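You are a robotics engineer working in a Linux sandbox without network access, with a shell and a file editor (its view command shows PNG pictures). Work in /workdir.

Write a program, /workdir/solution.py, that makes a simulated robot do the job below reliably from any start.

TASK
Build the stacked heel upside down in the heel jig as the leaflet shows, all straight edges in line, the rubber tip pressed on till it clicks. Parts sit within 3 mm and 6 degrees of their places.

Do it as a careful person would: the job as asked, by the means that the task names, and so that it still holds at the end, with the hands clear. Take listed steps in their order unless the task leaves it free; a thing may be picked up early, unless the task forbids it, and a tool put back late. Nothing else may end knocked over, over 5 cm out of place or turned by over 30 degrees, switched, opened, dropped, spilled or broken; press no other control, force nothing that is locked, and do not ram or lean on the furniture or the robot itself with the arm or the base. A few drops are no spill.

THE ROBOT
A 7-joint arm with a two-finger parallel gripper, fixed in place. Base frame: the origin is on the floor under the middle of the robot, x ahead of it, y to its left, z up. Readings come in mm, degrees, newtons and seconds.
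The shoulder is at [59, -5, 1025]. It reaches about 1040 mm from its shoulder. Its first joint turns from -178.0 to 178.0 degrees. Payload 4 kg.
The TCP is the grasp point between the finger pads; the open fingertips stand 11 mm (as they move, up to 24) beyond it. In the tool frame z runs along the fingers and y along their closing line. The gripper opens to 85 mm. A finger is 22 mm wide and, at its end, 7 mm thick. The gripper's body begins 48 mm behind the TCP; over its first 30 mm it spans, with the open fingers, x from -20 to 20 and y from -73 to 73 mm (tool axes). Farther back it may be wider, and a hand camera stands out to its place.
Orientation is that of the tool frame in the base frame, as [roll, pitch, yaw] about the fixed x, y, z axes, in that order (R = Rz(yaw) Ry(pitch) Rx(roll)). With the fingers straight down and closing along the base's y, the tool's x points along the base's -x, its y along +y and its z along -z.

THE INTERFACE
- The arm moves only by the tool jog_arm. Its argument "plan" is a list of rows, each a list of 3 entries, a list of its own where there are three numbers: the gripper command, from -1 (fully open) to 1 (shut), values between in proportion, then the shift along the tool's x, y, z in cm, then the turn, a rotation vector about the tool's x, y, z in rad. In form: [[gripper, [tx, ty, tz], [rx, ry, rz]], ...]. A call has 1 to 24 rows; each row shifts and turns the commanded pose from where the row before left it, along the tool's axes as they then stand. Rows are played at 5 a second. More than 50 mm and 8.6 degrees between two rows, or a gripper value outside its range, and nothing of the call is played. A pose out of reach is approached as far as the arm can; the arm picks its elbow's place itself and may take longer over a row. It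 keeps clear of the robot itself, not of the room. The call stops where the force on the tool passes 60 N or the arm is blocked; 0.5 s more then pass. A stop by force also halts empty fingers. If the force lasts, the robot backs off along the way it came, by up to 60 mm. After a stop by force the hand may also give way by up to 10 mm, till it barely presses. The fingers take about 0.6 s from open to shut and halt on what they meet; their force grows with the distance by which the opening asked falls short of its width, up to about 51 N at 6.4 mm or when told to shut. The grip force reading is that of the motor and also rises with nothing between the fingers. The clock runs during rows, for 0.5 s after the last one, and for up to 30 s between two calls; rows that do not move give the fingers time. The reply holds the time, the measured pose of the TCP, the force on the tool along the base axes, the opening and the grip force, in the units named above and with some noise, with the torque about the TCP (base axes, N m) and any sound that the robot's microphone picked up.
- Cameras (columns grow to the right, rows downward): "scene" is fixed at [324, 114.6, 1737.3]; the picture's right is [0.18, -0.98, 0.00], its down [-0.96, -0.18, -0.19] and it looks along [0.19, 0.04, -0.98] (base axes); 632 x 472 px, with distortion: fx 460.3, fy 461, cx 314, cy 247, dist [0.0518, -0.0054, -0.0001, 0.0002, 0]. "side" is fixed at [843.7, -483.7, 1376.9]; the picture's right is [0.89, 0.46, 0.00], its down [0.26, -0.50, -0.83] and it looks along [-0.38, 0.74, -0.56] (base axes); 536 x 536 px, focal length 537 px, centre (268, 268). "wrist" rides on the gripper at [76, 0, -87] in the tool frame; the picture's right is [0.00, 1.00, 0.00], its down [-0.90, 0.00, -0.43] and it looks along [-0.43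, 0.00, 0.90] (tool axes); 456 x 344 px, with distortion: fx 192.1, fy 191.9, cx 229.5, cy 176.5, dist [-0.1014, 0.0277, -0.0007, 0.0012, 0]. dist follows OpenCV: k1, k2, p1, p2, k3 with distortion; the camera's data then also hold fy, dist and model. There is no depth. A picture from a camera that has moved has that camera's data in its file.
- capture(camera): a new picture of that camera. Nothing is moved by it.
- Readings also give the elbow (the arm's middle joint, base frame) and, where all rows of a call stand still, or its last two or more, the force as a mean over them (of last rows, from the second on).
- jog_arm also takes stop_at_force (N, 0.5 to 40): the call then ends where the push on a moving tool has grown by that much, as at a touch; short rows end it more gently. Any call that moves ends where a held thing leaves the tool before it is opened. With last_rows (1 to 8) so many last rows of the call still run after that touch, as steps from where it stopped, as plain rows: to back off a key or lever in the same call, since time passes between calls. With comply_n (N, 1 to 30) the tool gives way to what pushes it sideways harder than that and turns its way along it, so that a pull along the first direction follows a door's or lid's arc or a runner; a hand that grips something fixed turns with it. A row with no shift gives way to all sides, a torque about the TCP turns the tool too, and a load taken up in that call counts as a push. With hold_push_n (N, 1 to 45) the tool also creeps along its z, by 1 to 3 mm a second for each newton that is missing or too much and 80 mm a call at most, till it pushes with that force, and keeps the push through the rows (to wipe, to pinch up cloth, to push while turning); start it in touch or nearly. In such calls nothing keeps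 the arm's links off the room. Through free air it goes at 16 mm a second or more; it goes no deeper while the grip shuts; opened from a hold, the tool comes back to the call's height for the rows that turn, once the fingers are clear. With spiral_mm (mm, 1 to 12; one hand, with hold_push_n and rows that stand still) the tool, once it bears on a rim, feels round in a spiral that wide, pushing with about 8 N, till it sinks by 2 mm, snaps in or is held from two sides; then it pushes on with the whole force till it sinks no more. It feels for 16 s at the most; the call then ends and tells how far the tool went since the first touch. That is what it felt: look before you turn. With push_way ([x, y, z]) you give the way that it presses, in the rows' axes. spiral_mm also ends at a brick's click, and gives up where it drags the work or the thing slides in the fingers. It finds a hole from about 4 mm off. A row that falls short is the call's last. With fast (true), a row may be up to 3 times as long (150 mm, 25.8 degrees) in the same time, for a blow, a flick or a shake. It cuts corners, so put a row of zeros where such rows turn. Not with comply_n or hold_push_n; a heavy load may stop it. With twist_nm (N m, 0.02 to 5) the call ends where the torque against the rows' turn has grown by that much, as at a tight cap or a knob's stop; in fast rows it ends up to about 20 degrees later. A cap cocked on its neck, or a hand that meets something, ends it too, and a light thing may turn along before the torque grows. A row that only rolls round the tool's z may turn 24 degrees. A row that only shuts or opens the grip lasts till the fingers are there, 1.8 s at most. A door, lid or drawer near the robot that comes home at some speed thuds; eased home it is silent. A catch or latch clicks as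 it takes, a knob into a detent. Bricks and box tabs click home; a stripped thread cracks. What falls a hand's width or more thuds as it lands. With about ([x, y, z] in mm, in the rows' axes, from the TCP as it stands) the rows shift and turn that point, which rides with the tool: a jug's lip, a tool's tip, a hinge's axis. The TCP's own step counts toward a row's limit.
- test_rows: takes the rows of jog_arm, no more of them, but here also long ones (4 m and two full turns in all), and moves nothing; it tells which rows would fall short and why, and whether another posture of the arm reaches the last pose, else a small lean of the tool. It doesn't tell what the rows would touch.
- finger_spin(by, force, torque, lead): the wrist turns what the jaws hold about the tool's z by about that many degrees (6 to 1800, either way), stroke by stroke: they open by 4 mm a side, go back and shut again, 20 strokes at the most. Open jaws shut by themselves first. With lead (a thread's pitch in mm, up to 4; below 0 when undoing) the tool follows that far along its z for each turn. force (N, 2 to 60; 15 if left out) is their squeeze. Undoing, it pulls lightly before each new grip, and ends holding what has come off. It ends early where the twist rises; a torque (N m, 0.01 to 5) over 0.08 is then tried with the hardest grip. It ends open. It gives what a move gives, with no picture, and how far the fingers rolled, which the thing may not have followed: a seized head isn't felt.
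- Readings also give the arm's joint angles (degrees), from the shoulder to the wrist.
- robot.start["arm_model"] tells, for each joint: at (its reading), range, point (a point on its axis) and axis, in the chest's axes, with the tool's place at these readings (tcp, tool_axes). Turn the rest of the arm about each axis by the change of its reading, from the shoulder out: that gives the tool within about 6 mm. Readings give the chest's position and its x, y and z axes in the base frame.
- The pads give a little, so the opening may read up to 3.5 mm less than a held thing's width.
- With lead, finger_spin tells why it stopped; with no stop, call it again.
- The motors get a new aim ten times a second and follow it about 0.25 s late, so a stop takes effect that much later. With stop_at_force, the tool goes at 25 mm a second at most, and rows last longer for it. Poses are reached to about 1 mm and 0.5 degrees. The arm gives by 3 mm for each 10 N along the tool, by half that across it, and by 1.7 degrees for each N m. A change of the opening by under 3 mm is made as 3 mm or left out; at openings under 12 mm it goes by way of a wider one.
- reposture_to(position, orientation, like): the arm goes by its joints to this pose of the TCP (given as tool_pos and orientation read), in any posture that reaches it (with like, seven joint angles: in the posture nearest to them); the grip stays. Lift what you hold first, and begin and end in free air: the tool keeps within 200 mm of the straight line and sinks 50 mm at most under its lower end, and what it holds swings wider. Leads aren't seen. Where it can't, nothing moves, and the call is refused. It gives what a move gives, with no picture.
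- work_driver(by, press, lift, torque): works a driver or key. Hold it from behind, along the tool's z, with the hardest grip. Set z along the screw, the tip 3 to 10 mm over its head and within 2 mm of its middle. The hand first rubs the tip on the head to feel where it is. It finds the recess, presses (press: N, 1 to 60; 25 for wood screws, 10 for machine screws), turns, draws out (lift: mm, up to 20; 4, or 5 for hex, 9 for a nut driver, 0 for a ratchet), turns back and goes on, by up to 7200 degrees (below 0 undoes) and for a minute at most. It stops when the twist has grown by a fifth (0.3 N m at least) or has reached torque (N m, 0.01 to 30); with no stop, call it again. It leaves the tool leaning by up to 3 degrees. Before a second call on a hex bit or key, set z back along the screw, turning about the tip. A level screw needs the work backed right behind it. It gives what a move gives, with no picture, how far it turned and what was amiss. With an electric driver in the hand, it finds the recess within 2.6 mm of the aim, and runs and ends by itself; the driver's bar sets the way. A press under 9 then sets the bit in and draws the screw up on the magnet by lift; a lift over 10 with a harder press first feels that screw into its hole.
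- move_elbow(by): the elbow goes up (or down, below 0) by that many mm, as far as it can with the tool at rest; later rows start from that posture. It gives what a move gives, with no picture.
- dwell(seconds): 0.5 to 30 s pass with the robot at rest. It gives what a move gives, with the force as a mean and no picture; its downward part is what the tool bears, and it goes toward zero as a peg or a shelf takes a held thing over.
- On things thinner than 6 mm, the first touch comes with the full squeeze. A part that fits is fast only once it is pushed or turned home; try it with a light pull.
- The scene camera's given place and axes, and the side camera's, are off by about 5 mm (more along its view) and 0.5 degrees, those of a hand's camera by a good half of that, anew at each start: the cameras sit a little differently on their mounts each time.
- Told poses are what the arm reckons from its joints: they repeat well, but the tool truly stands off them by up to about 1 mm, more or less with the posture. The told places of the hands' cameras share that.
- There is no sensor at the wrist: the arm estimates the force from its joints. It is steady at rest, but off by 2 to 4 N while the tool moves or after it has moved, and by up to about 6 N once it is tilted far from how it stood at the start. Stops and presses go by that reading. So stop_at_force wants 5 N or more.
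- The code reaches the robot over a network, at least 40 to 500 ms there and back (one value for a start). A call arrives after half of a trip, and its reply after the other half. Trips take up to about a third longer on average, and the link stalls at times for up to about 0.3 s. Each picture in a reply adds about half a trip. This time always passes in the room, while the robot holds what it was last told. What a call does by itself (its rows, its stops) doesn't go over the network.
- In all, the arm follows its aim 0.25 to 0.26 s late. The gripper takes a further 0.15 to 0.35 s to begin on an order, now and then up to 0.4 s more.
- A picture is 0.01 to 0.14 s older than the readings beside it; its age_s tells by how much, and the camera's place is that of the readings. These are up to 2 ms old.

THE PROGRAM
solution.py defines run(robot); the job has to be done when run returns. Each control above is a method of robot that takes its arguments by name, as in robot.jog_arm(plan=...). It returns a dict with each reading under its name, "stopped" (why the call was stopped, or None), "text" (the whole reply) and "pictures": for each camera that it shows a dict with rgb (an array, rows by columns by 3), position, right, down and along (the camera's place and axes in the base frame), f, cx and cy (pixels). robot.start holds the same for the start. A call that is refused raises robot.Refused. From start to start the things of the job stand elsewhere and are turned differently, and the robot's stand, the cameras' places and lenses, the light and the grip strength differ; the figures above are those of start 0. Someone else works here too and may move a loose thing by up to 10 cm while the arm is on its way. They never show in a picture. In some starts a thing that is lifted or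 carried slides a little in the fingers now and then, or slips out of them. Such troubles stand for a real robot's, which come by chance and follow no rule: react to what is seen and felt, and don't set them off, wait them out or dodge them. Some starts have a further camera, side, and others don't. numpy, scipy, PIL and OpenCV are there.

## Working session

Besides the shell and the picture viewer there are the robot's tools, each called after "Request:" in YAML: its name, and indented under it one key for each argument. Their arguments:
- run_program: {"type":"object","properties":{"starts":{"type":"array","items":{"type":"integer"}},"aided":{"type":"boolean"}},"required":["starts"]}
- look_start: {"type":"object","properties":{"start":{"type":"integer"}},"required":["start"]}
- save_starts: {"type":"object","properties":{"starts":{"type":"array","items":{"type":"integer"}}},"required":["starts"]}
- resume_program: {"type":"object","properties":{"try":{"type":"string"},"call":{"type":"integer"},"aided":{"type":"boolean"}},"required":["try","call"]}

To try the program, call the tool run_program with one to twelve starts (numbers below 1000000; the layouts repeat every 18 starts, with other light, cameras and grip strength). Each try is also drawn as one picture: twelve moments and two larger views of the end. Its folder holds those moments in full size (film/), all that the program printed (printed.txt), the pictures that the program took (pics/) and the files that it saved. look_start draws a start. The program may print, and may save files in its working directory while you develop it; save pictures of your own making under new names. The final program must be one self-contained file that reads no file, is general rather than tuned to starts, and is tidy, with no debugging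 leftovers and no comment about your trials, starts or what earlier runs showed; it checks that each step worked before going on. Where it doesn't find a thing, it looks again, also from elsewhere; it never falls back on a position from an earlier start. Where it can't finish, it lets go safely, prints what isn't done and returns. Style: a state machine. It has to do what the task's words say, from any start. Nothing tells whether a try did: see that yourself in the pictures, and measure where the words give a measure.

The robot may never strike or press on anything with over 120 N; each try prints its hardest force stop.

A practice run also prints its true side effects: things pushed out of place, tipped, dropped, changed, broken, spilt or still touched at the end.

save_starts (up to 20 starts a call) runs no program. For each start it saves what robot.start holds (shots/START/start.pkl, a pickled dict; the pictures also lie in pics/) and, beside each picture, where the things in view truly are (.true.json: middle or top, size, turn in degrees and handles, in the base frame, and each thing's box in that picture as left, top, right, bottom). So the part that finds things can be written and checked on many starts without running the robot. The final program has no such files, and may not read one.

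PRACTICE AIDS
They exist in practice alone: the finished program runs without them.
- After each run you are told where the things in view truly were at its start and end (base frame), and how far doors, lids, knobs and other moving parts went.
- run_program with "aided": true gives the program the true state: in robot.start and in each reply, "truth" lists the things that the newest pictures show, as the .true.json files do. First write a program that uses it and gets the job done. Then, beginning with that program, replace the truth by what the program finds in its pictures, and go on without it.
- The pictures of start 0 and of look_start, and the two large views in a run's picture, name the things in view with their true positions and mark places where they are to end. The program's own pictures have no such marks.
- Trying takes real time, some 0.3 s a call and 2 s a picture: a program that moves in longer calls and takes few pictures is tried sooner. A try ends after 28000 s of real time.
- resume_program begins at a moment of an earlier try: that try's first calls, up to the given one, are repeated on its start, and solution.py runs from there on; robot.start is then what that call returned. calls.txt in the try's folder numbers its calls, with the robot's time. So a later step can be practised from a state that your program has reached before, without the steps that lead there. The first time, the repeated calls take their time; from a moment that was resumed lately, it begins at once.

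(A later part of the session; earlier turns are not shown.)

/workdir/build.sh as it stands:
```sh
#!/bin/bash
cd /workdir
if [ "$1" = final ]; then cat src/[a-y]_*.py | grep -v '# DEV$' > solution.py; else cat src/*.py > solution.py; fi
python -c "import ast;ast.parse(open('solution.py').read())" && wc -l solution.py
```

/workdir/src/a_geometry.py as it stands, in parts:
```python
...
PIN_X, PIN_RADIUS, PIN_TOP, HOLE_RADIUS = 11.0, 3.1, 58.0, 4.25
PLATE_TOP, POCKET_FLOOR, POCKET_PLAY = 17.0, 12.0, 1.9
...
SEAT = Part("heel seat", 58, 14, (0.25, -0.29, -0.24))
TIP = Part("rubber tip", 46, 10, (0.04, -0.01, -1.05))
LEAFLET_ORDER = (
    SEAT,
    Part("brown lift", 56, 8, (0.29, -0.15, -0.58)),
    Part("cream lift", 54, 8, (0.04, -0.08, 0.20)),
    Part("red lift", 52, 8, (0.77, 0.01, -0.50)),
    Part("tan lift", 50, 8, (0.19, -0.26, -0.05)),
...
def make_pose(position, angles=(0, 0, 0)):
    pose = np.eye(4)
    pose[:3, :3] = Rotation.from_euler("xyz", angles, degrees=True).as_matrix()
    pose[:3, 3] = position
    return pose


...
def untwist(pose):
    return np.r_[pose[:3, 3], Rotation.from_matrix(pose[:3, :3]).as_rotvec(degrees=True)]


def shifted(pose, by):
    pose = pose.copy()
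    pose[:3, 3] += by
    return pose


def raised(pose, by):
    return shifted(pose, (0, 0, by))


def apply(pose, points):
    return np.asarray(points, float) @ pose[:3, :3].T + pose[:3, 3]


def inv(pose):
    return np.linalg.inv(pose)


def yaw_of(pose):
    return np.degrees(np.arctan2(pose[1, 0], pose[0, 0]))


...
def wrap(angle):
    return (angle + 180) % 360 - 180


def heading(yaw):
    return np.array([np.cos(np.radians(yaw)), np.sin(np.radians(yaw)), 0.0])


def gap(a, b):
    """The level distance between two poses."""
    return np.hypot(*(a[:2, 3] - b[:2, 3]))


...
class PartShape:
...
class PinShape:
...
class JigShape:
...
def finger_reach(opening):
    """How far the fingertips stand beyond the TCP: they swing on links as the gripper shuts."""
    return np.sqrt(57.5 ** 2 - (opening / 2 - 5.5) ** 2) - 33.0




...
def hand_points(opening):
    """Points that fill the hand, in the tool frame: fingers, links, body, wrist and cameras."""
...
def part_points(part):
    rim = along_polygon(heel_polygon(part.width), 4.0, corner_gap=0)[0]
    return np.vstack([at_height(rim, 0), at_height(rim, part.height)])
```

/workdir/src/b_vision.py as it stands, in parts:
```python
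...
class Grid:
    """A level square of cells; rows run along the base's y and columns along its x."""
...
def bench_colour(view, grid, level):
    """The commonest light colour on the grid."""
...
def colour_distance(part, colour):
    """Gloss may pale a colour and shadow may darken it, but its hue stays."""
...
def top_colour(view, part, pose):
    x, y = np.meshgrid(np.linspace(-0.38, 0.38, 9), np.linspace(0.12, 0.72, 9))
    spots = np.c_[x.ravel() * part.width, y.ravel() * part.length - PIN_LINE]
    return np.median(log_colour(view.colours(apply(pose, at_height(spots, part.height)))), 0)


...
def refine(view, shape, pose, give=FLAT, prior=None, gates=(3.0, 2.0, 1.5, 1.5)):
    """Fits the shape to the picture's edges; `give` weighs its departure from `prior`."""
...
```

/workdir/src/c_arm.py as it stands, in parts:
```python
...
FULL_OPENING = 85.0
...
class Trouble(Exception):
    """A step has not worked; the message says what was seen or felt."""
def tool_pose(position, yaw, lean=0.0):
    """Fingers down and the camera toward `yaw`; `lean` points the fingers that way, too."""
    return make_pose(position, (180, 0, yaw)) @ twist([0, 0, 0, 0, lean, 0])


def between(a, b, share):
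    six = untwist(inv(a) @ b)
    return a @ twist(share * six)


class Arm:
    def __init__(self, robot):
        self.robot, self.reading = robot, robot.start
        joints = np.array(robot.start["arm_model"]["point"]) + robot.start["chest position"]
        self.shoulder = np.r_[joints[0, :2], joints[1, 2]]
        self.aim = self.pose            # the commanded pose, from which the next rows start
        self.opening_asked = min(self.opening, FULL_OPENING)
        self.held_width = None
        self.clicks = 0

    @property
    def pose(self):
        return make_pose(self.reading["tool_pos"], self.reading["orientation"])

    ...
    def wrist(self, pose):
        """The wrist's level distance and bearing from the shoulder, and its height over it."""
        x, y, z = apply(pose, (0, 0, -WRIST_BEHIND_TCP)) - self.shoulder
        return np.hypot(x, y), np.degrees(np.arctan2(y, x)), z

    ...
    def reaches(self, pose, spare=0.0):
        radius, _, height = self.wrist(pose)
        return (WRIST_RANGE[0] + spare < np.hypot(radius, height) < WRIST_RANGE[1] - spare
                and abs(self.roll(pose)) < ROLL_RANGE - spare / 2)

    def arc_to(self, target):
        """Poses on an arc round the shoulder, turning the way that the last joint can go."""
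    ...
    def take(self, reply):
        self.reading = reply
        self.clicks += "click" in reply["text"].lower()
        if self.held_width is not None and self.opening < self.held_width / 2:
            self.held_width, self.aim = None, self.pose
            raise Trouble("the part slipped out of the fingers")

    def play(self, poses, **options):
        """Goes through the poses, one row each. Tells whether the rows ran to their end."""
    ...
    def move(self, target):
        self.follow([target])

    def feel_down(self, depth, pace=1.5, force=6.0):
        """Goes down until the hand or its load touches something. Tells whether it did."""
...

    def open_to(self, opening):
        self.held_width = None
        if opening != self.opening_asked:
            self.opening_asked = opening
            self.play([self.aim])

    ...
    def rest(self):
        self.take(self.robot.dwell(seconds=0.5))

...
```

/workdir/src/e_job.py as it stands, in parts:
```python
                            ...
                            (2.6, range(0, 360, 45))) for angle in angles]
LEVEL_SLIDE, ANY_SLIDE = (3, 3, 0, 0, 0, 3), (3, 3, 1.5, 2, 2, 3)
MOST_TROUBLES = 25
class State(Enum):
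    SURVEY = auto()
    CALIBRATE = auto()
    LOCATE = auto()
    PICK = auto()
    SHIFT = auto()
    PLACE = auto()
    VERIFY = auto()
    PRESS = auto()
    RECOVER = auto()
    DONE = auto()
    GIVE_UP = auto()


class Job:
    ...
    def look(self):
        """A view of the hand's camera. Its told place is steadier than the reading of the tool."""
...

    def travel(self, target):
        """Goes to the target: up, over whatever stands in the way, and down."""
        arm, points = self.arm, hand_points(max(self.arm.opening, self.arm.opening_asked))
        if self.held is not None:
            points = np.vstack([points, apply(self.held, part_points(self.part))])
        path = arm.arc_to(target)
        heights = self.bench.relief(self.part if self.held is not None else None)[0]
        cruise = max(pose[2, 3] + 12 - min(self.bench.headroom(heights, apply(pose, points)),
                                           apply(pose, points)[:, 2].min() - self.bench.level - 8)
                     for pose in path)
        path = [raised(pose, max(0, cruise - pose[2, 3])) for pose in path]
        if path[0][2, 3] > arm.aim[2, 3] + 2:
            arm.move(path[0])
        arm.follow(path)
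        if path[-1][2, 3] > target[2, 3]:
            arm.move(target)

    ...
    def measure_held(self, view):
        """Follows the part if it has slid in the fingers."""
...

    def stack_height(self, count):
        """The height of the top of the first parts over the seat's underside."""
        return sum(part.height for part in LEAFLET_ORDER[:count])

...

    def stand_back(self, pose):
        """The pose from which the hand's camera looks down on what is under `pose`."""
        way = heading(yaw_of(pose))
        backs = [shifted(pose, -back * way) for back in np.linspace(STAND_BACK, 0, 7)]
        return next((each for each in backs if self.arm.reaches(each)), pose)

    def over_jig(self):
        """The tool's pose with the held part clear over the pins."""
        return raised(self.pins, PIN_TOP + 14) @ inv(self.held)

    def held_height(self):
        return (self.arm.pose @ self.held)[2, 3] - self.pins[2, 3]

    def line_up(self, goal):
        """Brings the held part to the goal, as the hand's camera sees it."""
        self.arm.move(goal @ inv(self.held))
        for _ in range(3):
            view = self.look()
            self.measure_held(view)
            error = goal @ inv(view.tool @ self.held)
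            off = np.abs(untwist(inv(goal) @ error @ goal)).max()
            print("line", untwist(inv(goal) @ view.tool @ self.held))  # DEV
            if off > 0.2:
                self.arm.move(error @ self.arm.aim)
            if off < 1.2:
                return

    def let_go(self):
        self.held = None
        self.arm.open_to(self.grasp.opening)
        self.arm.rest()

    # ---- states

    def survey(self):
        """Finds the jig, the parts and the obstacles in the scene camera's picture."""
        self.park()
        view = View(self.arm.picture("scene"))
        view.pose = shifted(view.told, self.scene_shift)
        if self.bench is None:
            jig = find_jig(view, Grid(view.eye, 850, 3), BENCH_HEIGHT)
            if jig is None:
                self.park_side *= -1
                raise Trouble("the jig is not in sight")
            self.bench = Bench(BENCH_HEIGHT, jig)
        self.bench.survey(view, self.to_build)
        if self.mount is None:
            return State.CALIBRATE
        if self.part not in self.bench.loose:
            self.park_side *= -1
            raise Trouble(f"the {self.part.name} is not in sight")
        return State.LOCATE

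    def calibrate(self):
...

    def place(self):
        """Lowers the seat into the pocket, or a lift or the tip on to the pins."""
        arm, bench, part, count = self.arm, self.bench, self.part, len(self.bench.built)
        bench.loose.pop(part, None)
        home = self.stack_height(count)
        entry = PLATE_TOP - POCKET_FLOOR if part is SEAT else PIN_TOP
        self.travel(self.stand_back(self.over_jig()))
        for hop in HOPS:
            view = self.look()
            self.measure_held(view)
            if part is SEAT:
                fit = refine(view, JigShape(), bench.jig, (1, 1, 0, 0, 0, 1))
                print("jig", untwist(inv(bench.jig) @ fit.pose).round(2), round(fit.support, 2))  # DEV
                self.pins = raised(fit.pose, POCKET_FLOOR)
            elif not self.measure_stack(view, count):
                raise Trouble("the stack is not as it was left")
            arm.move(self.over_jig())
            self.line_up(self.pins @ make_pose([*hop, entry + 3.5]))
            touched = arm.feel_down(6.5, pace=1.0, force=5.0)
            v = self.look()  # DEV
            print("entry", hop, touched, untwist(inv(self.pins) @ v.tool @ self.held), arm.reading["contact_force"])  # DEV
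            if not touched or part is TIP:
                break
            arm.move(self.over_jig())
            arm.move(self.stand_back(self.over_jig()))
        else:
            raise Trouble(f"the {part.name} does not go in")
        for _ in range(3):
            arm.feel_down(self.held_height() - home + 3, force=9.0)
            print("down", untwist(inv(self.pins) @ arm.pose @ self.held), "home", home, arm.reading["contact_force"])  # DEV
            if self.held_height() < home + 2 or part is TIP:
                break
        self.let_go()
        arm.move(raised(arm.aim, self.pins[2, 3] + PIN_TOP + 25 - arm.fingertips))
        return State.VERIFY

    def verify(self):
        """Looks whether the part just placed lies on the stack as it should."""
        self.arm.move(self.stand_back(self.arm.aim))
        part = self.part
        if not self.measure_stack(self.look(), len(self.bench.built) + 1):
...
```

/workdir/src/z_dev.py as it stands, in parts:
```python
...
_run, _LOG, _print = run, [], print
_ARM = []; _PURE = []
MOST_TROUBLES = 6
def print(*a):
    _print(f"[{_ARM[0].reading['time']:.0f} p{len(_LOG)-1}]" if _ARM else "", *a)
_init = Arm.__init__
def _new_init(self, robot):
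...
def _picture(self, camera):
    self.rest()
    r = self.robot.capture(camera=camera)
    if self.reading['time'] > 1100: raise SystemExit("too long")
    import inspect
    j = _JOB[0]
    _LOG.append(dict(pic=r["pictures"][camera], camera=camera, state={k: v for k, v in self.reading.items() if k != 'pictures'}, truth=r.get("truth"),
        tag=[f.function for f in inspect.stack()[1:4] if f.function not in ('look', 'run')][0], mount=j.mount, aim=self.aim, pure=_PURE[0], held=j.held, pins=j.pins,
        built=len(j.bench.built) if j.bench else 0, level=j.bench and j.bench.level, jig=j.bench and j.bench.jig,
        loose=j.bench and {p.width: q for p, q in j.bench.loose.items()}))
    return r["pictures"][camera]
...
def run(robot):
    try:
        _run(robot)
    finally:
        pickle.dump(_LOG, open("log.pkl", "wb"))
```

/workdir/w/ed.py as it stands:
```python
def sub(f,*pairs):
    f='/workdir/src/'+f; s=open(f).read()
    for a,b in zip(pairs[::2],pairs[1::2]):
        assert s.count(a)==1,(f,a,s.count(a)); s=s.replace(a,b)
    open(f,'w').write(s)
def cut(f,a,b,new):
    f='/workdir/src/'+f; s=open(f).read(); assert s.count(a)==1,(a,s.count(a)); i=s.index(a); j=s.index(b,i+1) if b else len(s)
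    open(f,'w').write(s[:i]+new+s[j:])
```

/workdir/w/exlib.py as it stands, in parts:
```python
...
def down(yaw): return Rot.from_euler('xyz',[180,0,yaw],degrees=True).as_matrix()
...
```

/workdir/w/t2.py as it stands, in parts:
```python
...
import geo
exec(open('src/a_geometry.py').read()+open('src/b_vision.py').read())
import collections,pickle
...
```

View /workdir/w/a.png

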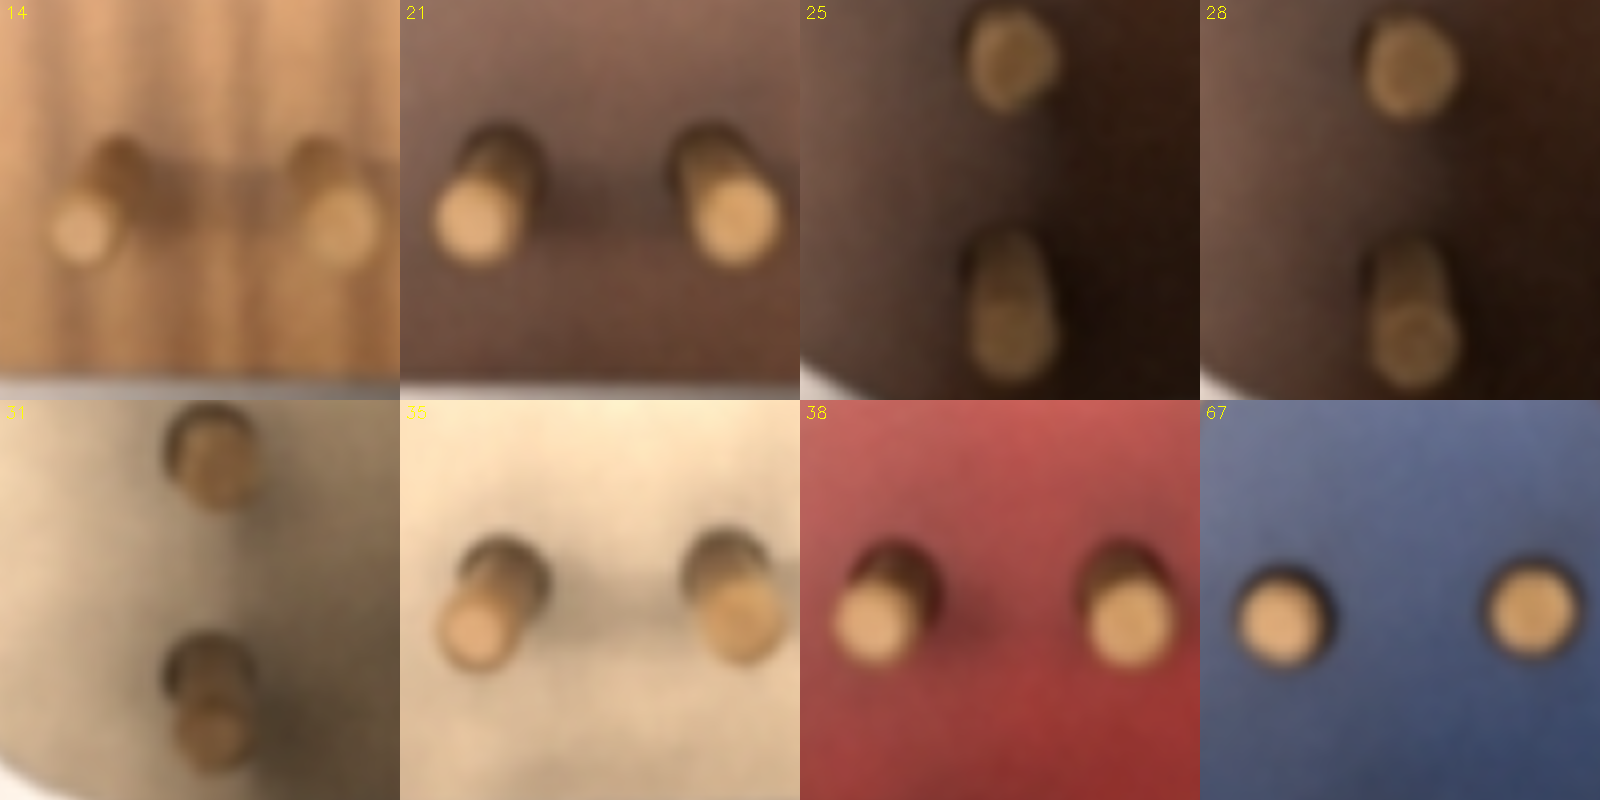

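```bash
cd /workdir && cat > w/x.py <<'EOF'
exec(open('w/ed.py').read())
sub('a_geometry.py','- 33.0\n\n\n\n\ndef','- 33.0\n\n\ndef')
sub('c_arm.py','        self.clicks = 0\n','        self.clicked = False\n',
'''        self.clicks += "click" in reply["text"].lower()
        if self.held_width is not None and self.opening < self.held_width / 2:
''','''        self.clicked |= any(sound in str(reply.get("heard")) for sound in ("snap", "click"))
        if self.held_width is not None and (self.opening < self.held_width / 2
                                            or "left the tool" in str(reply["stopped"])):
''',
'''    def open_to(self, opening):
''','''    def push(self, force):
        """Bears on what is under the tool with that force."""
        self.play([self.aim] * 5, hold_push_n=force)
        self.aim = raised(self.aim, self.pose[2, 3] - self.aim[2, 3])

    def open_to(self, opening):
''')
cut('e_job.py','HOPS = ','LEVEL_SLIDE','''ENTRY_ROUNDS = (                # offsets from the measured pins: their length and their ways
    (0.0, (0, 0)), (0.0, (0, 0)), (0.9, (270, 0, 90, 180)), (1.4, (315, 45, 135, 225)),
    (2.0, range(0, 360, 45)))
PRESS_FORCES = (15, 25, 35, 45)
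''')
cut('e_job.py','    def stack_height(self','    def stand_back','''    def on_top(self, view, count):
        """The fit of the last of the first `count` parts, if it lies in its place in the jig."""
        part, below = LEAFLET_ORDER[count - 1], stack_height(count - 1)
        shape, guess = PartShape(part, threaded=True), raised(self.pins, below)
        fit = refine(view, shape, search(view, shape, guess, 3, (-3, 0, 3)))
        white = bench_colour(view, Grid(self.pins[:3, 3], 150, 4), self.bench.level)
        colour = top_colour(view, part, fit.pose) - white
        nearest = min(LEAFLET_ORDER[max(0, count - 2):count], key=lambda each: colour_distance(each, colour))
        print("top", untwist(inv(guess) @ fit.pose)[[0, 1, 5]], round(fit.support, 2), colour, round(colour_distance(part, colour), 1), nearest.name)  # DEV
        in_place = gap(fit.pose, self.bench.jig) < 4 and abs(wrap(yaw_of(fit.pose) - yaw_of(guess))) < 6
        return fit if fit.support > 0.5 and in_place and nearest is part else None

    def measure_stack(self, view, count):
        """Follows the pins, which may have shifted in the jig. Tells whether the stack is right."""
        top = self.on_top(view, count)
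        if top is not None and count < len(LEAFLET_ORDER):
            shape, prior = PinShape(stack_height(count)), self.pins
            starts = [shifted(prior, (x, y, 0)) for x in (-0.8, 0, 0.8) for y in (-0.8, 0, 0.8)]
            starts.append(raised(top.pose, -stack_height(count - 1)))
            fit = max((refine(view, shape, start, (2, 2, 0, 0, 0, 1), prior, (1.5, 1.2, 1.0))
                       for start in starts), key=lambda each: each.support)
            self.pins = between(prior, fit.pose, np.interp(fit.support, (0.4, 0.85), (0.2, 0.9)))
            print("pins", untwist(inv(self.bench.jig) @ fit.pose)[[0, 1, 5]], round(fit.support, 2), untwist(inv(self.bench.jig) @ self.pins)[[0, 1, 5]])  # DEV
        return top is not None

''')
sub('a_geometry.py','''    TIP,
)
''','''    TIP,
)


def stack_height(count):
    """The height of the top of the first parts over the seat's underside."""
    return sum(part.height for part in LEAFLET_ORDER[:count])

''')
cut('e_job.py','    def line_up(self','    def let_go','''    def line_up(self, goal):
        """Brings the held part to the goal, as the hand's camera sees it."""
        self.arm.move(goal @ inv(self.held))
        for _ in range(3):
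            view = self.look()
            self.measure_held(view)
            seen = view.tool @ self.held
            off = np.abs(untwist(inv(goal) @ seen)).max()
            print("line", untwist(inv(goal) @ seen))  # DEV
            if off > 0.2:
                self.arm.move(between(seen, goal, 0.75) @ inv(seen) @ self.arm.aim)
            if off < 1.2:
                return

    def try_entry(self, offset):
        """Lowers the held part gently, and tells by its height whether it has gone in."""
        arm, part = self.arm, self.part
        rim = PLATE_TOP - POCKET_FLOOR if part is SEAT else PIN_TOP
        self.line_up(self.pins @ make_pose(offset + [0, 0, rim + 3.5]))
        touched = arm.feel_down(7.0, pace=1.0, force=5.0)
        if part is TIP:
            arm.push(8)
        arm.rest()
        print("entry", offset[:2], touched, untwist(inv(self.pins) @ arm.pose @ self.held), arm.reading["contact_force"])  # DEV
        return self.held_height() < rim - (1.2 if part is TIP else 1.8)

    def send_home(self):
        """Lowers a part that has gone in. Tells whether it can be left there."""
        home = stack_height(len(self.bench.built))
        for force in (9, 12, 15):
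            if self.part is TIP or self.held_height() < home + 1.3:
                return True
            self.arm.feel_down(self.held_height() - home + 3, force=force)
            print("down", untwist(inv(self.pins) @ self.arm.pose @ self.held), "home", home, self.arm.reading["contact_force"])  # DEV
        return self.held_height() < (home + 1.8 if self.part is SEAT else PIN_TOP - 6)

    def rise(self):
        """Goes straight up until the hand and its load are clear of what is under them."""
        arm, bench = self.arm, self.bench
        points = apply(arm.pose, self.body())
        over_jig = np.linalg.norm(points[:, :2] - bench.jig[:2, 3], axis=1).min() < 60
        clear = bench.level + (POCKET_FLOOR + PIN_TOP + 22 if over_jig else 40)
        if points[:, 2].min() < clear - 3:
            arm.move(raised(arm.aim, clear - points[:, 2].min()))

''')
sub('e_job.py','''    def travel(self, target):
        """Goes to the target: up, over whatever stands in the way, and down."""
        arm, points = self.arm, hand_points(max(self.arm.opening, self.arm.opening_asked))
        if self.held is not None:
            points = np.vstack([points, apply(self.held, part_points(self.part))])
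        path = arm.arc_to(target)
''','''    def body(self):
        """Points of the hand and of what it holds, in the tool frame."""
        points = hand_points(max(self.arm.opening, self.arm.opening_asked))
        if self.held is None:
            return points
        return np.vstack([points, apply(self.held, part_points(self.part))])

    def travel(self, target):
        """Goes to the target: up, over whatever stands in the way, and down."""
        arm, points = self.arm, self.body()
        path = arm.arc_to(target)
''','''    RECOVER = auto()
''','''    RECOVER = auto()
    SEARCH = auto()
''','''        if self.part not in self.bench.loose:
            self.park_side *= -1
            raise Trouble(f"the {self.part.name} is not in sight")
        return State.LOCATE
''','''        return State.LOCATE if self.part in self.bench.loose else State.SEARCH
''')
cut('e_job.py','    def place(self','','''    def place(self):
        """Lowers the seat into the pocket, or a lift or the tip on to the pins."""
        arm, bench, part = self.arm, self.bench, self.part
        bench.loose.pop(part, None)
        self.travel(self.stand_back(self.over_jig()))
        for length, ways in ENTRY_ROUNDS:
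            view = self.look()
            self.measure_held(view)
            if part is SEAT:
                fit = refine(view, JigShape(), bench.jig, (1, 1, 0, 0, 0, 1))
                print("jig", untwist(inv(bench.jig) @ fit.pose).round(2), round(fit.support, 2))  # DEV
                self.pins = raised(fit.pose, POCKET_FLOOR)
            elif not self.measure_stack(view, len(bench.built)):
                raise Trouble("the stack is not as it was left")
            arm.move(self.over_jig())
            for way in ways:
                if self.try_entry(length * heading(way)) and self.send_home():
                    self.let_go()
                    self.rise()
                    return State.VERIFY
                arm.move(raised(arm.aim, self.over_jig()[2, 3] - arm.aim[2, 3]))
            arm.move(self.stand_back(self.over_jig()))
        raise Trouble(f"the {part.name} does not go in")

    def verify(self):
        """Looks whether the part just placed lies on the stack as it should."""
        part = self.part
        if not self.measure_stack(self.view_jig(), len(self.bench.built) + 1):
            raise Trouble(f"the {part.name} is not on the stack")
        if part is TIP:
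            return State.PRESS
        self.bench.built.append(part)
        print(f"The {part.name} is in place.")
        return State.LOCATE

    def press(self):
        """Presses the tip on with the shut fingers, harder and harder until it clicks."""
        arm, top = self.arm, raised(self.pins, stack_height(len(LEAFLET_ORDER)))
        arm.open_to(0.0)
        self.travel(tool_pose(top[:3, 3] + [0, 0, 16 + finger_reach(0)], yaw_of(arm.aim)))
        if not arm.feel_down(20):
            raise Trouble("the fingers did not meet the rubber tip")
        for force in PRESS_FORCES:
            arm.push(force)
            print("press", force, round(arm.fingertips - top[2, 3], 2), arm.reading["contact_force"], arm.clicked)  # DEV
            if arm.clicked:
                break
        proud = arm.fingertips - top[2, 3]
        self.rise()
        if proud > (1.5 if arm.clicked else 0.7):
            raise Trouble(f"the rubber tip stands {proud:.1f} mm proud")
        if self.on_top(self.view_jig(), len(LEAFLET_ORDER)) is None:
            raise Trouble("the rubber tip is not on the stack")
        self.bench.built.append(TIP)
        print("The rubber tip is pressed on." if arm.clicked else "The rubber tip is down, without a click.")
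        return State.DONE

    def recover(self):
        """Gets the hand empty and clear of the work, for a fresh look at everything."""
        if self.arm.held_width is None:
            self.held = None
        if self.bench is not None:
            self.rise()
        if self.held is not None:
            return State.SHIFT
        self.arm.open_to(FULL_OPENING)
        return State.SURVEY

    def search(self):
        """Looks for the next part with the hand's camera: in the jig, then around it."""
        count = len(self.bench.built) + 1
        if self.on_top(self.view_jig(), count) is not None:
            return State.VERIFY
        self.park_side *= -1
        raise Trouble(f"the {self.part.name} is not in sight")

    def finish(self):
        """Sets down what is still held, takes the hand clear and tells how far the job has got."""
        for step in (self.recover, self.shift, self.park) if self.bench else ():
            try:
                if step != self.shift or self.held is not None:
                    step()
            except (Trouble, self.arm.robot.Refused) as trouble:
                print(f"While clearing away: {trouble}.")
        if self.to_build:
            print("Not done:", ", ".join(part.name for part in self.to_build))
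        else:
            print("The heel is built.")


def run(robot):
    job, state, troubles = Job(robot), State.SURVEY, 0
    while state not in (State.DONE, State.GIVE_UP):
        try:
            state = getattr(job, state.name.lower())()
        except (Trouble, robot.Refused) as trouble:
            print(f"{state.name}: {trouble}.")
            troubles += 1
            state = State.RECOVER if troubles < MOST_TROUBLES else State.GIVE_UP
    job.finish()
''')
sub('e_job.py','''    def over_jig(self):
''','''    def view_jig(self):
        """A view down on the jig, with an empty hand that stays clear of the stack."""
        arm = self.arm
        over = self.pins[:3, 3] + [0, 0, PIN_TOP + 22 + finger_reach(arm.opening)]
        poses = [tool_pose(over, yaw) for yaw in (yaw_of(arm.aim), arm.wrist(self.pins)[1])]
        self.travel(self.stand_back(poses[0] if arm.reaches(poses[0]) else poses[1]))
        return self.look()

    def over_jig(self):
''')
sub('z_dev.py','''def print(*a):
    _print(f"[{_ARM[0].reading['time']:.0f} p{len(_LOG)-1}]" if _ARM else "", *a)
''','''_DEV = open("dev.txt", "w")
def print(*a):
    head = f"[{_ARM[0].reading['time']:.0f} p{len(_LOG)-1}]" if _ARM else ""
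    _print(head, *a, file=_DEV, flush=True)
    if len(a) == 1 and "in place" not in a[0] or a[0] == "Not done:": _print(head, *a)
''','''        tag=[f.function for f in inspect.stack()[1:4] if f.function not in ('look', 'run')][0]''','''        tag=[f.function for f in inspect.stack()[1:5] if f.function not in ('look', 'run', 'view_jig')][0]''',
'''        pickle.dump(_LOG, open("log.pkl", "wb"))''','''        pickle.dump(_LOG, open("log.pkl", "wb")); _DEV.close()''')
EOF
python w/x.py && ./build.sh && grep -n "stack_height" src/e_job.py
```

```text
1418 solution.py
137:        part, below = LEAFLET_ORDER[count - 1], stack_height(count - 1)
151:            shape, prior = PinShape(stack_height(count)), self.pins
153:            starts.append(raised(top.pose, -stack_height(count - 1)))
209:        home = stack_height(len(self.bench.built))
389:        arm, top = self.arm, raised(self.pins, stack_height(len(LEAFLET_ORDER)))
```

Request:
run_program:
  starts: [0,1,7,14]
  aided: true

```text
start 0: the program ran to its end; ended at 459 s after 325 calls; force stops 0; side effects: none; picture: runs/015_start0/film.png
truly, at the start (base frame, mm): heel seat middle [362.0, 278.0, 769.0], turned -5.0 degrees; heel lift middle [770.0, 224.0, 744.0], turned 130.0 degrees; heel lift middle [448.0, 183.0, 744.0], turned 66.0 degrees; heel lift middle [539.0, 138.0, 744.0], turned 128.0 degrees; heel lift middle [581.0, 49.0, 744.0], turned 113.0 degrees; heel lift middle [665.0, 123.0, 744.0], turned -148.0 degrees; rubber heel tip middle [741.0, 82.0, 745.0], turned 45.0 degrees
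truly, at the end (base frame, mm): heel seat middle [620.0, 224.0, 781.0], turned -45.0 degrees; heel lift middle [620.0, 224.0, 770.0], turned -45.0 degrees; heel lift middle [619.0, 223.0, 778.0], turned -45.0 degrees; heel lift middle [618.0, 223.0, 786.0], turned -45.0 degrees; heel lift middle [618.0, 222.0, 794.0], turned -45.0 degrees; heel lift middle [617.0, 221.0, 802.0], turned -45.0 degrees; rubber heel tip middle [619.0, 223.0, 815.0], turned -44.0 degrees; letter a type middle [269.0, 453.0, 752.0], turned 135.0 degrees; letter t type middle [311.0, 410.0, 752.0], turned -35.0 degrees; letter u type middle [311.0, 495.0, 752.0], turned -130.0 degrees; type chase middle [185.0, 624.0, 760.0], turned -45.0 degrees
[381 p53] VERIFY: the rubber tip is not on the stack.
[397 p55] SEARCH: the rubber tip is not in sight.
[411 p57] SEARCH: the rubber tip is not in sight.
[425 p59] SEARCH: the rubber tip is not in sight.
[439 p61] SEARCH: the rubber tip is not in sight.
[454 p63] SEARCH: the rubber tip is not in sight.
[459 p63] Not done: rubber tip

start 1: the program ran to its end; ended at 897 s after 701 calls; force stops 0; side effects: none; picture: runs/015_start1/film.png
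truly, at the start (base frame, mm): heel seat middle [797.0, 255.0, 769.0], turned 125.0 degrees; heel lift middle [725.0, 174.0, 744.0], turned 85.0 degrees; heel lift middle [509.0, 303.0, 744.0], turned 141.0 degrees; heel lift middle [629.0, 418.0, 744.0], turned 88.0 degrees; heel lift middle [455.0, 371.0, 744.0], turned -84.0 degrees; heel lift middle [505.0, 193.0, 744.0], turned 82.0 degrees; rubber heel tip middle [642.0, 103.0, 745.0], turned -173.0 degrees
truly, at the end (base frame, mm): heel seat middle [620.0, 295.0, 781.0], turned -45.0 degrees; heel lift middle [620.0, 294.0, 770.0], turned -45.0 degrees; heel lift middle [619.0, 293.0, 778.0], turned -44.0 degrees; heel lift middle [619.0, 293.0, 786.0], turned -45.0 degrees; heel lift middle [618.0, 293.0, 794.0], turned -45.0 degrees; heel lift middle [617.0, 292.0, 802.0], turned -45.0 degrees; rubber heel tip middle [616.0, 291.0, 812.0], turned -45.0 degrees
[108 p13] PLACE: the part slipped out of the fingers.
[776 p107] PRESS: the arm did not get where it was sent.
[804 p110] PRESS: the arm did not get where it was sent.
[831 p113] PRESS: the arm did not get where it was sent.
[861 p116] PRESS: the arm did not get where it was sent.
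[889 p119] PRESS: the arm did not get where it was sent.
[897 p119] Not done: rubber tip

start 7: the program ran to its end; ended at 162 s after 69 calls; force stops 0; side effects: none; picture: runs/015_start7/film.png
truly, at the start (base frame, mm): heel seat middle [586.0, 308.0, 769.0], turned -4.0 degrees; heel lift middle [460.0, 292.0, 744.0], turned -52.0 degrees; heel lift middle [445.0, 154.0, 744.0], turned -42.0 degrees; heel lift middle [723.0, 9.0, 744.0], turned -30.0 degrees; heel lift middle [426.0, 457.0, 744.0], turned 126.0 degrees; heel lift middle [595.0, -27.0, 744.0], turned 160.0 degrees; rubber heel tip middle [621.0, 91.0, 745.0], turned -15.0 degrees
truly, at the end (base frame, mm): heel seat middle [586.0, 308.0, 769.0], turned -4.0 degrees; heel lift middle [460.0, 292.0, 744.0], turned -52.0 degrees; heel lift middle [445.0, 154.0, 744.0], turned -42.0 degrees; heel lift middle [723.0, 9.0, 744.0], turned -30.0 degrees; heel lift middle [426.0, 457.0, 744.0], turned 126.0 degrees; heel lift middle [595.0, -27.0, 744.0], turned 160.0 degrees; rubber heel tip middle [621.0, 91.0, 745.0], turned -15.0 degrees
[60 p7] LOCATE: the arm did not get where it was sent.
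[80 p8] LOCATE: the arm did not get where it was sent.
[99 p9] LOCATE: the arm did not get where it was sent.
[117 p10] LOCATE: the arm did not get where it was sent.
[136 p11] LOCATE: the arm did not get where it was sent.
[155 p12] LOCATE: the arm did not get where it was sent.
[162 p12] Not done: heel seat, brown lift, cream lift, red lift, tan lift, blue lift, rubber tip

start 14: the program ran to its end; ended at 746 s after 502 calls; force stops 0; side effects: none; picture: runs/015_start14/film.png
truly, at the start (base frame, mm): heel seat middle [400.0, 365.0, 769.0], turned 103.0 degrees; heel lift middle [610.0, 101.0, 744.0], turned -79.0 degrees; heel lift middle [578.0, 323.0, 744.0], turned 179.0 degrees; heel lift middle [418.0, 191.0, 744.0], turned -44.0 degrees; heel lift middle [323.0, 289.0, 744.0], turned 45.0 degrees; heel lift middle [647.0, 224.0, 744.0], turned 81.0 degrees; rubber heel tip middle [510.0, 24.0, 745.0], turned 129.0 degrees; leaflet middle [667.0, 481.0, 873.0], turned -39.0 degrees; letter s type middle [247.0, 488.0, 752.0], turned -40.0 degrees; letter r type middle [290.0, 530.0, 752.0], turned 131.0 degrees; letter t type middle [205.0, 446.0, 752.0], turned -35.0 degrees; thumb nut middle [304.0, 601.0, 747.0], turned -135.0 degrees; letter u type middle [205.0, 530.0, 752.0], turned -130.0 degrees; letter e type middle [247.0, 573.0, 752.0], turned 45.0 degrees; letter a type middle [163.0, 488.0, 752.0], turned 135.0 degrees
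truly, at the end (base frame, mm): heel seat middle [514.0, 260.0, 781.0], turned -45.0 degrees; heel lift middle [514.0, 260.0, 770.0], turned -45.0 degrees; heel lift middle [513.0, 259.0, 778.0], turned -45.0 degrees; heel lift middle [512.0, 258.0, 786.0], turned -45.0 degrees; heel lift middle [511.0, 257.0, 794.0], turned -45.0 degrees; heel lift middle [510.0, 256.0, 802.0], turned -45.0 degrees; rubber heel tip middle [510.0, 255.0, 812.0], turned -47.0 degrees
[705 p82] PRESS: the arm did not get where it was sent.
[738 p86] The rubber tip is pressed on.
[746 p86] The heel is built.
```

```bash
cd /workdir && for s in 0 1 14; do echo == $s; grep -E "entry|press|:|!" runs/015_start$s/dev.txt | cut -c1-170 | head -48; done; echo == 7; head -20 runs/015_start7/dev.txt | cut -c1-260; tail -32 runs/015_start0/dev.txt | head -12
```

```text
== 0
[85 p12] entry [0. 0.] False [ 0.24 -0.17  1.88  0.02 -0.07 -0.06] [-0.4, 0.0, 1.3]
[159 p21] entry [0. 0.] False [ 0.39 -0.63 55.11  0.09  0.1  -0.32] [-0.1, -0.3, 0.7]
[202 p27] entry [0. 0.] False [ 0.15 -0.25 54.61 -0.21 -0.35  0.04] [-0.7, 0.1, 0.7]
[243 p33] entry [0. 0.] False [ 0.03 -0.72 54.84 -0.01  0.07 -0.07] [-1.3, 1.1, 0.3]
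[287 p39] entry [0. 0.] False [-0.32 -0.44 54.47  0.07 -0.18 -0.13] [-0.6, 1.3, 0.4]
[328 p45] entry [0. 0.] True [-0.16 -0.63 57.43 -0.27  0.04  0.  ] [-0.6, 0.9, 1.2]
[334 p46] entry [0. 0.] False [-0.37 -0.35 54.52  0.43  0.14  0.  ] [-1.3, 0.3, -0.3]
[376 p52] entry [0. 0.] False [ 0.25  0.3  56.45  0.01  0.01  0.56] [-0.9, -0.2, 7.6]
[381 p53] VERIFY: the rubber tip is not on the stack.
[397 p55] SEARCH: the rubber tip is not in sight.
[411 p57] SEARCH: the rubber tip is not in sight.
[425 p59] SEARCH: the rubber tip is not in sight.
[439 p61] SEARCH: the rubber tip is not in sight.
[454 p63] SEARCH: the rubber tip is not in sight.
[459 p63] Not done: rubber tip
== 1
[107 p13]    ! {'stopped in row 1': 'the held thing left the tool; the commanded pose is now the measured one'} [463.4, 463.8, 790.7] 48.0 [32.8, 61.3, -37.5, 64.8, 36.2,
[108 p13] PLACE: the part slipped out of the fingers.
[162 p19] entry [0. 0.] False [ 0.79 -0.12  1.   -0.09 -0.13  0.21] [0.0, 0.9, 1.4]
[205 p25] entry [0. 0.] False [-0.68  0.55 54.32  0.33 -0.03 -0.13] [-1.4, -0.9, 2.4]
[255 p31] entry [0. 0.] False [-0.14  0.5  54.81 -0.07  0.13  0.09] [-0.3, 0.9, 1.1]
[333 p41] entry [0. 0.] False [ 0.12  0.52 56.74  0.06  0.12 -0.01] [-0.5, 0.1, 3.7]
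[340 p42] entry [0. 0.] False [ 0.18  0.68 56.74 -0.13 -0.29 -0.13] [-0.3, 1.3, 4.3]
[352 p44] entry [0. 0.] True [ 0.04 -0.21 56.85  0.16  0.02  0.  ] [-1.0, 0.8, 1.2]
[360 p45] entry [0. 0.] False [ 0.51  0.78 56.85  0.16 -0.08 -0.03] [0.1, -0.8, 5.4]
[370 p47] entry [-0.  -0.9] False [-0.39 -0.82 56.24 -0.04 -0.09  0.38] [-1.8, 1.2, 3.5]
[378 p48] entry [0.9 0. ] False [ 0.9   0.65 56.95  0.27 -0.18 -0.11] [-1.6, -0.6, 4.2]
[385 p49] entry [0.  0.9] False [-0.34  1.59 56.64 -0.03 -0.19 -0.08] [-1.4, -0.3, 3.0]
[392 p50] entry [-0.9  0. ] False [-0.9   0.35 56.84  0.07 -0.18 -0.29] [-0.2, 1.0, 4.6]
[403 p52] entry [ 0.99 -0.99] False [ 0.93 -0.84 56.44 -0.14 -0.09 -0.2 ] [-2.8, -0.1, 3.9]
[410 p53] entry [0.99 0.99] False [ 0.49  1.6  56.94 -0.04 -0.09 -0.19] [-1.8, 0.7, 4.8]
[418 p54] entry [-0.99  0.99] True [-0.85  1.37 56.94 -0.04  0.01  0.18] [-0.1, 0.5, 2.1]
[425 p55] entry [-0.99 -0.99] False [-0.66 -0.66 56.66  0.37 -0.27 -0.38] [-2.8, 0.9, 4.1]
[435 p57] entry [2. 0.] False [ 1.49  0.31 57.04  0.07 -0.18 -0.14] [-1.7, -0.2, 3.9]
[442 p58] entry [1.41 1.41] False [ 1.11  2.4  56.74  0.07 -0.18  0.41] [-0.7, -0.1, 4.1]
[450 p59] entry [0. 2.] False [-0.62  2.31 56.84  0.07 -0.18  0.06] [-2.0, 0.7, 3.3]
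[457 p60] entry [-1.41  1.41] False [-1.38  1.79 56.94 -0.13 -0.19  0.02] [-0.8, 1.8, 5.4]
[464 p61] entry [-2.  0.] False [-2.01  1.17 56.94 -0.13 -0.19 -0.23] [0.6, -0.2, 4.1]
[471 p62] entry [-1.41 -1.41] False [-1.47 -1.13 56.75  0.17 -0.28  0.3 ] [-0.8, -0.4, 2.4]
[478 p63] entry [-0. -2.] False [-0.33 -1.92 54.65  0.35  0.33 -0.19] [-0.6, 0.9, 0.8]
[519 p69] entry [0. 0.] False [ 0.28  0.1  54.71 -0.02 -0.06 -0.15] [0.3, 2.1, 0.6]
[563 p75] entry [0. 0.] True [-0.07  0.7  57.97  0.24 -0.05 -0.22] [-0.7, 0.5, 0.8]
[571 p76] entry [0. 0.] True [-0.17  0.   57.68 -0.46 -0.25  0.39] [-1.2, 0.5, 1.0]
[582 p78] entry [0. 0.] True [-0.07  0.4  57.67  0.04  0.05 -0.08] [-0.5, 0.9, 1.8]
[589 p79] entry [0. 0.] True [-0.15  0.1  57.38 -0.06  0.05  0.09] [-1.8, 0.1, 0.5]
[600 p81] entry [-0.  -0.9] True [ 0.29  0.   57.37 -0.06  0.05 -0.21] [0.5, -0.2, -0.8]
[608 p82] entry [0.9 0. ] True [ 0.45  0.35 58.08 -0.06  0.05 -0.04] [-1.1, 1.4, 0.4]
[614 p83] entry [0.  0.9] True [ 0.13  1.68 58.57  0.04  0.05 -0.17] [-0.7, 1.1, 0.9]
[626 p86] entry [-0.9  0. ] True [-0.95  0.5  57.54  0.33 -0.03 -0.21] [-1.3, -0.6, 1.5]
[637 p88] entry [ 0.99 -0.99] False [ 0.18 -0.69 56.64  0.03  0.08 -0.1 ] [-1.9, 0.5, 4.9]
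[644 p89] entry [0.99 0.99] False [ 0.76  1.85 57.24  0.03  0.08 -0.05] [-0.7, -0.4, 5.7]
[651 p90] entry [-0.99  0.99] True [-1.35  1.63 57.44  0.03 -0.02 -0.11] [0.6, -0.6, 1.8]
[659 p91] entry [-0.99 -0.99] False [-1.54  0.23 57.14  0.03 -0.02 -0.15] [-2.1, -1.0, 5.0]
[670 p93] entry [2. 0.] True [ 2.23  0.85 57.54  0.03 -0.02  0.04] [-0.7, 0.5, 1.2]
[677 p94] entry [1.41 1.41] False [ 1.73  1.9  57.14  0.03  0.08  0.03] [-1.3, -1.0, 5.0]
[684 p95] entry [0. 2.] True [ 0.15  2.55 57.54  0.03 -0.02 -0.01] [0.7, 0.6, 1.9]
[691 p96] entry [-1.41  1.41] False [-1.48  2.45 57.44  0.03 -0.02 -0.05] [-0.6, -1.0, 5.6]
[698 p97] entry [-2.  0.] False [-2.53  0.8  57.44  0.13 -0.02 -0.03] [-1.5, 0.3, 5.8]
[706 p98] entry [-1.41 -1.41] False [-0.89 -1.18 56.24  0.03 -0.02 -0.02] [-2.0, -0.3, 3.6]
[713 p99] entry [-0. -2.] False [-0.12 -1.52 53.84  0.03 -0.02 -0.01] [-0.2, 0.5, 0.9]
[761 p106] entry [0. 0.] False [ 0.02  0.13 55.15 -0.06 -0.34  0.35] [-3.5, -3.1, 8.8]
[774 p107] press 15 1.24 [-3.8, -1.9, 15.5] False
[774 p107]    ! {'heard': 'snap'} [616.7, 291.1, 839.8] 0.0 [24.0, 54.4, -8.2, 58.9, 7.2, 67.2, 13.7]
[776 p107] press 25 0.1 [-9.1, -3.4, 25.7] True
== 14
[105 p12] entry [0. 0.] False [-0.06  0.27  1.85  0.12 -0.04  0.06] [1.6, 0.8, 2.4]
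[153 p18] entry [0. 0.] False [ 0.31 -0.08 54.82  0.03  0.07 -0.1 ] [0.6, 1.3, 2.3]
[210 p24] entry [0. 0.] True [ 0.58 -0.15 57.7  -0.08 -0.01  0.16] [-1.5, 1.3, 3.8]
[219 p25] entry [0. 0.] True [-0.02 -0.05 57.4   0.02 -0.01  0.19] [0.6, 0.7, 0.8]
[232 p27] entry [0. 0.] True [ 0.11 -0.06 57.6  -0.08 -0.01  0.26] [0.2, -1.0, 1.1]
[242 p28] entry [0. 0.] True [-0.05 -0.03 57.8   0.02 -0.01 -0.22] [1.5, 0.1, 3.5]
[255 p30] entry [-0.  -0.9] True [ 0.11 -0.88 57.7  -0.08 -0.1  -0.09] [0.2, 1.0, 2.5]
[264 p31] entry [0.9 0. ] True [ 1.16 -0.07 58.2   0.02 -0.01  0.07] [0.5, 0.6, 2.3]
[273 p32] entry [0.  0.9] True [ 0.48  0.47 58.6   0.02 -0.01  0.19] [0.4, 0.6, 1.6]
[282 p33] entry [-0.9  0. ] True [-0.94 -0.05 58.   -0.08 -0.   -0.3 ] [-0.4, -1.5, 4.3]
[296 p35] entry [ 0.99 -0.99] True [ 0.69 -0.88 57.3   0.02 -0.01 -0.05] [1.7, 1.9, 0.8]
[305 p36] entry [0.99 0.99] True [ 0.74  1.3  58.6  -0.08 -0.    0.02] [0.0, 1.2, 2.1]
[314 p37] entry [-0.99  0.99] True [-1.1   0.84 58.6  -0.18 -0.   -0.1 ] [3.1, 1.2, 3.7]
[323 p38] entry [-0.99 -0.99] True [-0.35 -1.25 57.31  0.33  0.08  0.11] [0.5, 1.9, 4.9]
[337 p40] entry [2. 0.] True [ 2.09  0.01 58.71  0.21 -0.31 -0.02] [0.8, 0.5, 3.2]
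[346 p41] entry [1.41 1.41] True [ 1.51  1.38 58.8  -0.08 -0.    0.06] [0.9, -1.1, 1.9]
[354 p42] entry [0. 2.] True [-0.16  1.94 58.81  0.23  0.29 -0.02] [2.3, 1.2, 3.5]
[364 p43] entry [-1.41  1.41] True [-1.32  1.98 58.7   0.02 -0.01  0.01] [1.8, 1.2, 1.4]
[372 p44] entry [-2.  0.] True [-1.84 -0.28 58.4   0.02 -0.11  0.35] [0.2, 3.0, 3.9]
[382 p45] entry [-1.41 -1.41] False [-1.41 -1.62 54.7   0.12 -0.11 -0.47] [0.4, -1.6, 1.0]
[430 p51] entry [0. 0.] False [ 0.5  -0.52 54.14  0.15 -0.13  0.15] [-0.2, 1.3, 4.1]
[480 p57] entry [0. 0.] True [ 0.09  0.4  57.15  0.02  0.07  0.01] [-1.5, 1.4, 3.5]
[489 p58] entry [0. 0.] True [ 0.8  -0.19 57.15  0.02  0.07 -0.01] [0.9, 0.2, 2.5]
[503 p60] entry [0. 0.] True [ 0.29  0.55 57.35  0.02  0.07 -0.05] [-1.5, 2.5, 1.9]
[512 p61] entry [0. 0.] True [-0.53 -0.25 57.15  0.02  0.07 -0.08] [1.1, 0.5, 2.9]
[526 p63] entry [-0.  -0.9] True [ 0.11 -0.93 56.45  0.12 -0.03  0.25] [0.8, 2.2, 2.3]
[535 p64] entry [0.9 0. ] True [ 0.79  0.11 56.95  0.12 -0.03 -0.23] [1.4, -0.2, 3.2]
[544 p65] entry [0.  0.9] True [ 0.56  0.93 57.15 -0.08  0.08 -0.24] [-0.6, 2.8, 4.5]
[553 p66] entry [-0.9  0. ] True [-0.48  0.42 57.25  0.12 -0.13 -0.12] [0.8, 0.4, 2.1]
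[567 p68] entry [ 0.99 -0.99] True [ 1.   -1.49 56.15  0.21 -0.23 -0.19] [-0.5, 0.2, 0.8]
[619 p74] entry [0. 0.] True [ 0.46 -0.08 57.55 -0.03 -0.03  0.12] [-0.5, 1.4, 3.9]
[628 p75] entry [0. 0.] False [ 0.05 -0.48 54.85 -0.03  0.07  0.32] [-0.2, 2.7, 3.7]
[687 p81] entry [0. 0.] False [ 0.16 -1.2  54.39  0.08 -0.13 -0.27] [-1.8, -0.6, 6.2]
[702 p82] press 15 1.52 [0.5, -1.3, 14.0] False
[702 p82]    ! {'heard': 'snap'} [510.6, 256.9, 840.3] 0.0 [32.1, 40.3, 3.9, 88.2, -2.9, 51.4, 16.7]
[704 p82] press 25 0.32 [-3.4, -1.3, 20.7] True
[705 p82] PRESS: the arm did not get where it was sent.
[734 p85] press 15 0.3 [-2.2, -0.4, 15.0] True
[738 p86] The rubber tip is pressed on.
== 7
[18 p1] jig [546.9 214.3 737.5] -45.03 0.97
[22 p2] jig [541.7 215.9 737.5] -45.22 0.97
[26 p3] jig [541.3 220.7 738. ] -45.0 0.96
[32 p4] jig [544.2 214.5 737.8] -45.04 0.94
[37 p5] jig [550.2 219.  737.1] -45.28 0.88
[41 p6] jig [546.8 223.  737.2] -45.01 0.94
[46 p7] jig [549.6 218.2 737.4] -44.95 0.95
[56 p7] mount [-2.7   0.32 -1.95 -0.08 -0.5  -0.15] [545.2  218.8  739.54] -45.13
[58 p7]    ! {'out of reach, approached as far as the arm can': 'row 3 (row 3: joint 1 at its end (1 is at the shoulder); short by 28.0 mm and 1.0 degrees)'} [577.2, 274.6, 823.2] 64.4 [175.5, -78.9, 90.4, 74.2, 79.1, 92.7, 15.5]
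[60 p7] LOCATE: the arm did not get where it was sent.
[75 p8]    ! {'out of reach, approached as far as the arm can': 'row 21 (row 21: joint 1 at its end (1 is at the shoulder); short by 38.0 mm and 5.0 degree'} [597.2, 266.6, 837.4] 64.4 [175.4, -76.0, 93.6, 70.2, 75.8, 91.2, 16.5]
[80 p8] LOCATE: the arm did not get where it was sent.
[94 p9]    ! {'out of reach, approached as far as the arm can': 'row 21 (row 21: joint 1 at its end (1 is at the shoulder); short by 39.0 mm and 5.0 degree'} [595.8, 266.7, 836.6] 70.4 [175.4, -75.1, 95.3, 70.0, 73.9, 90.0, 16.7]
[99 p9] LOCATE: the arm did not get where it was sent.
[112 p10]    ! {'out of reach, approached as far as the arm can': 'row 21 (row 21: joint 1 at its end (1 is at the shoulder); short by 40.0 mm and 5.0 degree'} [596.5, 265.4, 834.2] 70.4 [175.4, -75.7, 94.8, 70.1, 74.8, 90.4, 16.1]
[117 p10] LOCATE: the arm did not get where it was sent.
[131 p11]    ! {'out of reach, approached as far as the arm can': 'row 21 (row 21: joint 1 at its end (1 is at the shoulder); short by 40.0 mm and 6.0 degree'} [596.3, 266.5, 836.3] 70.4 [175.5, -77.3, 91.6, 69.9, 77.4, 92.9, 15.5]
[136 p11] LOCATE: the arm did not get where it was sent.
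[150 p12]    ! {'out of reach, approached as far as the arm can': 'row 21 (row 21: joint 1 at its end (1 is at the shoulder); short by 40.0 mm and 5.0 degree'} [596.4, 266.0, 835.8] 70.4 [175.2, -75.4, 94.8, 70.5, 74.7, 90.1, 16.2]
[155 p12] LOCATE: the arm did not get where it was sent.
[324 p45] line [ 0.23 -0.03  0.73  0.22 -0.23  0.03]
[328 p45] entry [0. 0.] True [-0.16 -0.63 57.43 -0.27  0.04  0.  ] [-0.6, 0.9, 1.2]
[331 p46] held [-0.03  0.01 -0.  ] 0.93 free [ 0.   -0.35 -0.52  0.15  0.15 -0.14] 0.95
[331 p46] line [-0.18  0.76 -0.1  -0.19  0.06  0.04]
[334 p46] entry [0. 0.] False [-0.37 -0.35 54.52  0.43  0.14  0.  ] [-1.3, 0.3, -0.3]
[336 p46] down [-0.04 -0.63 46.12  0.43  0.04  0.  ] home 46 [-3.0, -0.5, 4.3]
[342 p47] top [0.24 0.14 0.06] 0.91 [-0.16  0.35 -0.56] 0.7 blue lift
[342 p47] pins [-0.14  1.29 -0.17] 0.85 [-0.14  1.3  -0.17]
[342 p47] The blue lift is in place.
[348 p48] grasp 90 0 12 True
[355 p48] ground True 0.12
[357 p49] pre [ 0.09 -0.37 -0.74 -0.1   0.    0.4 ]
```

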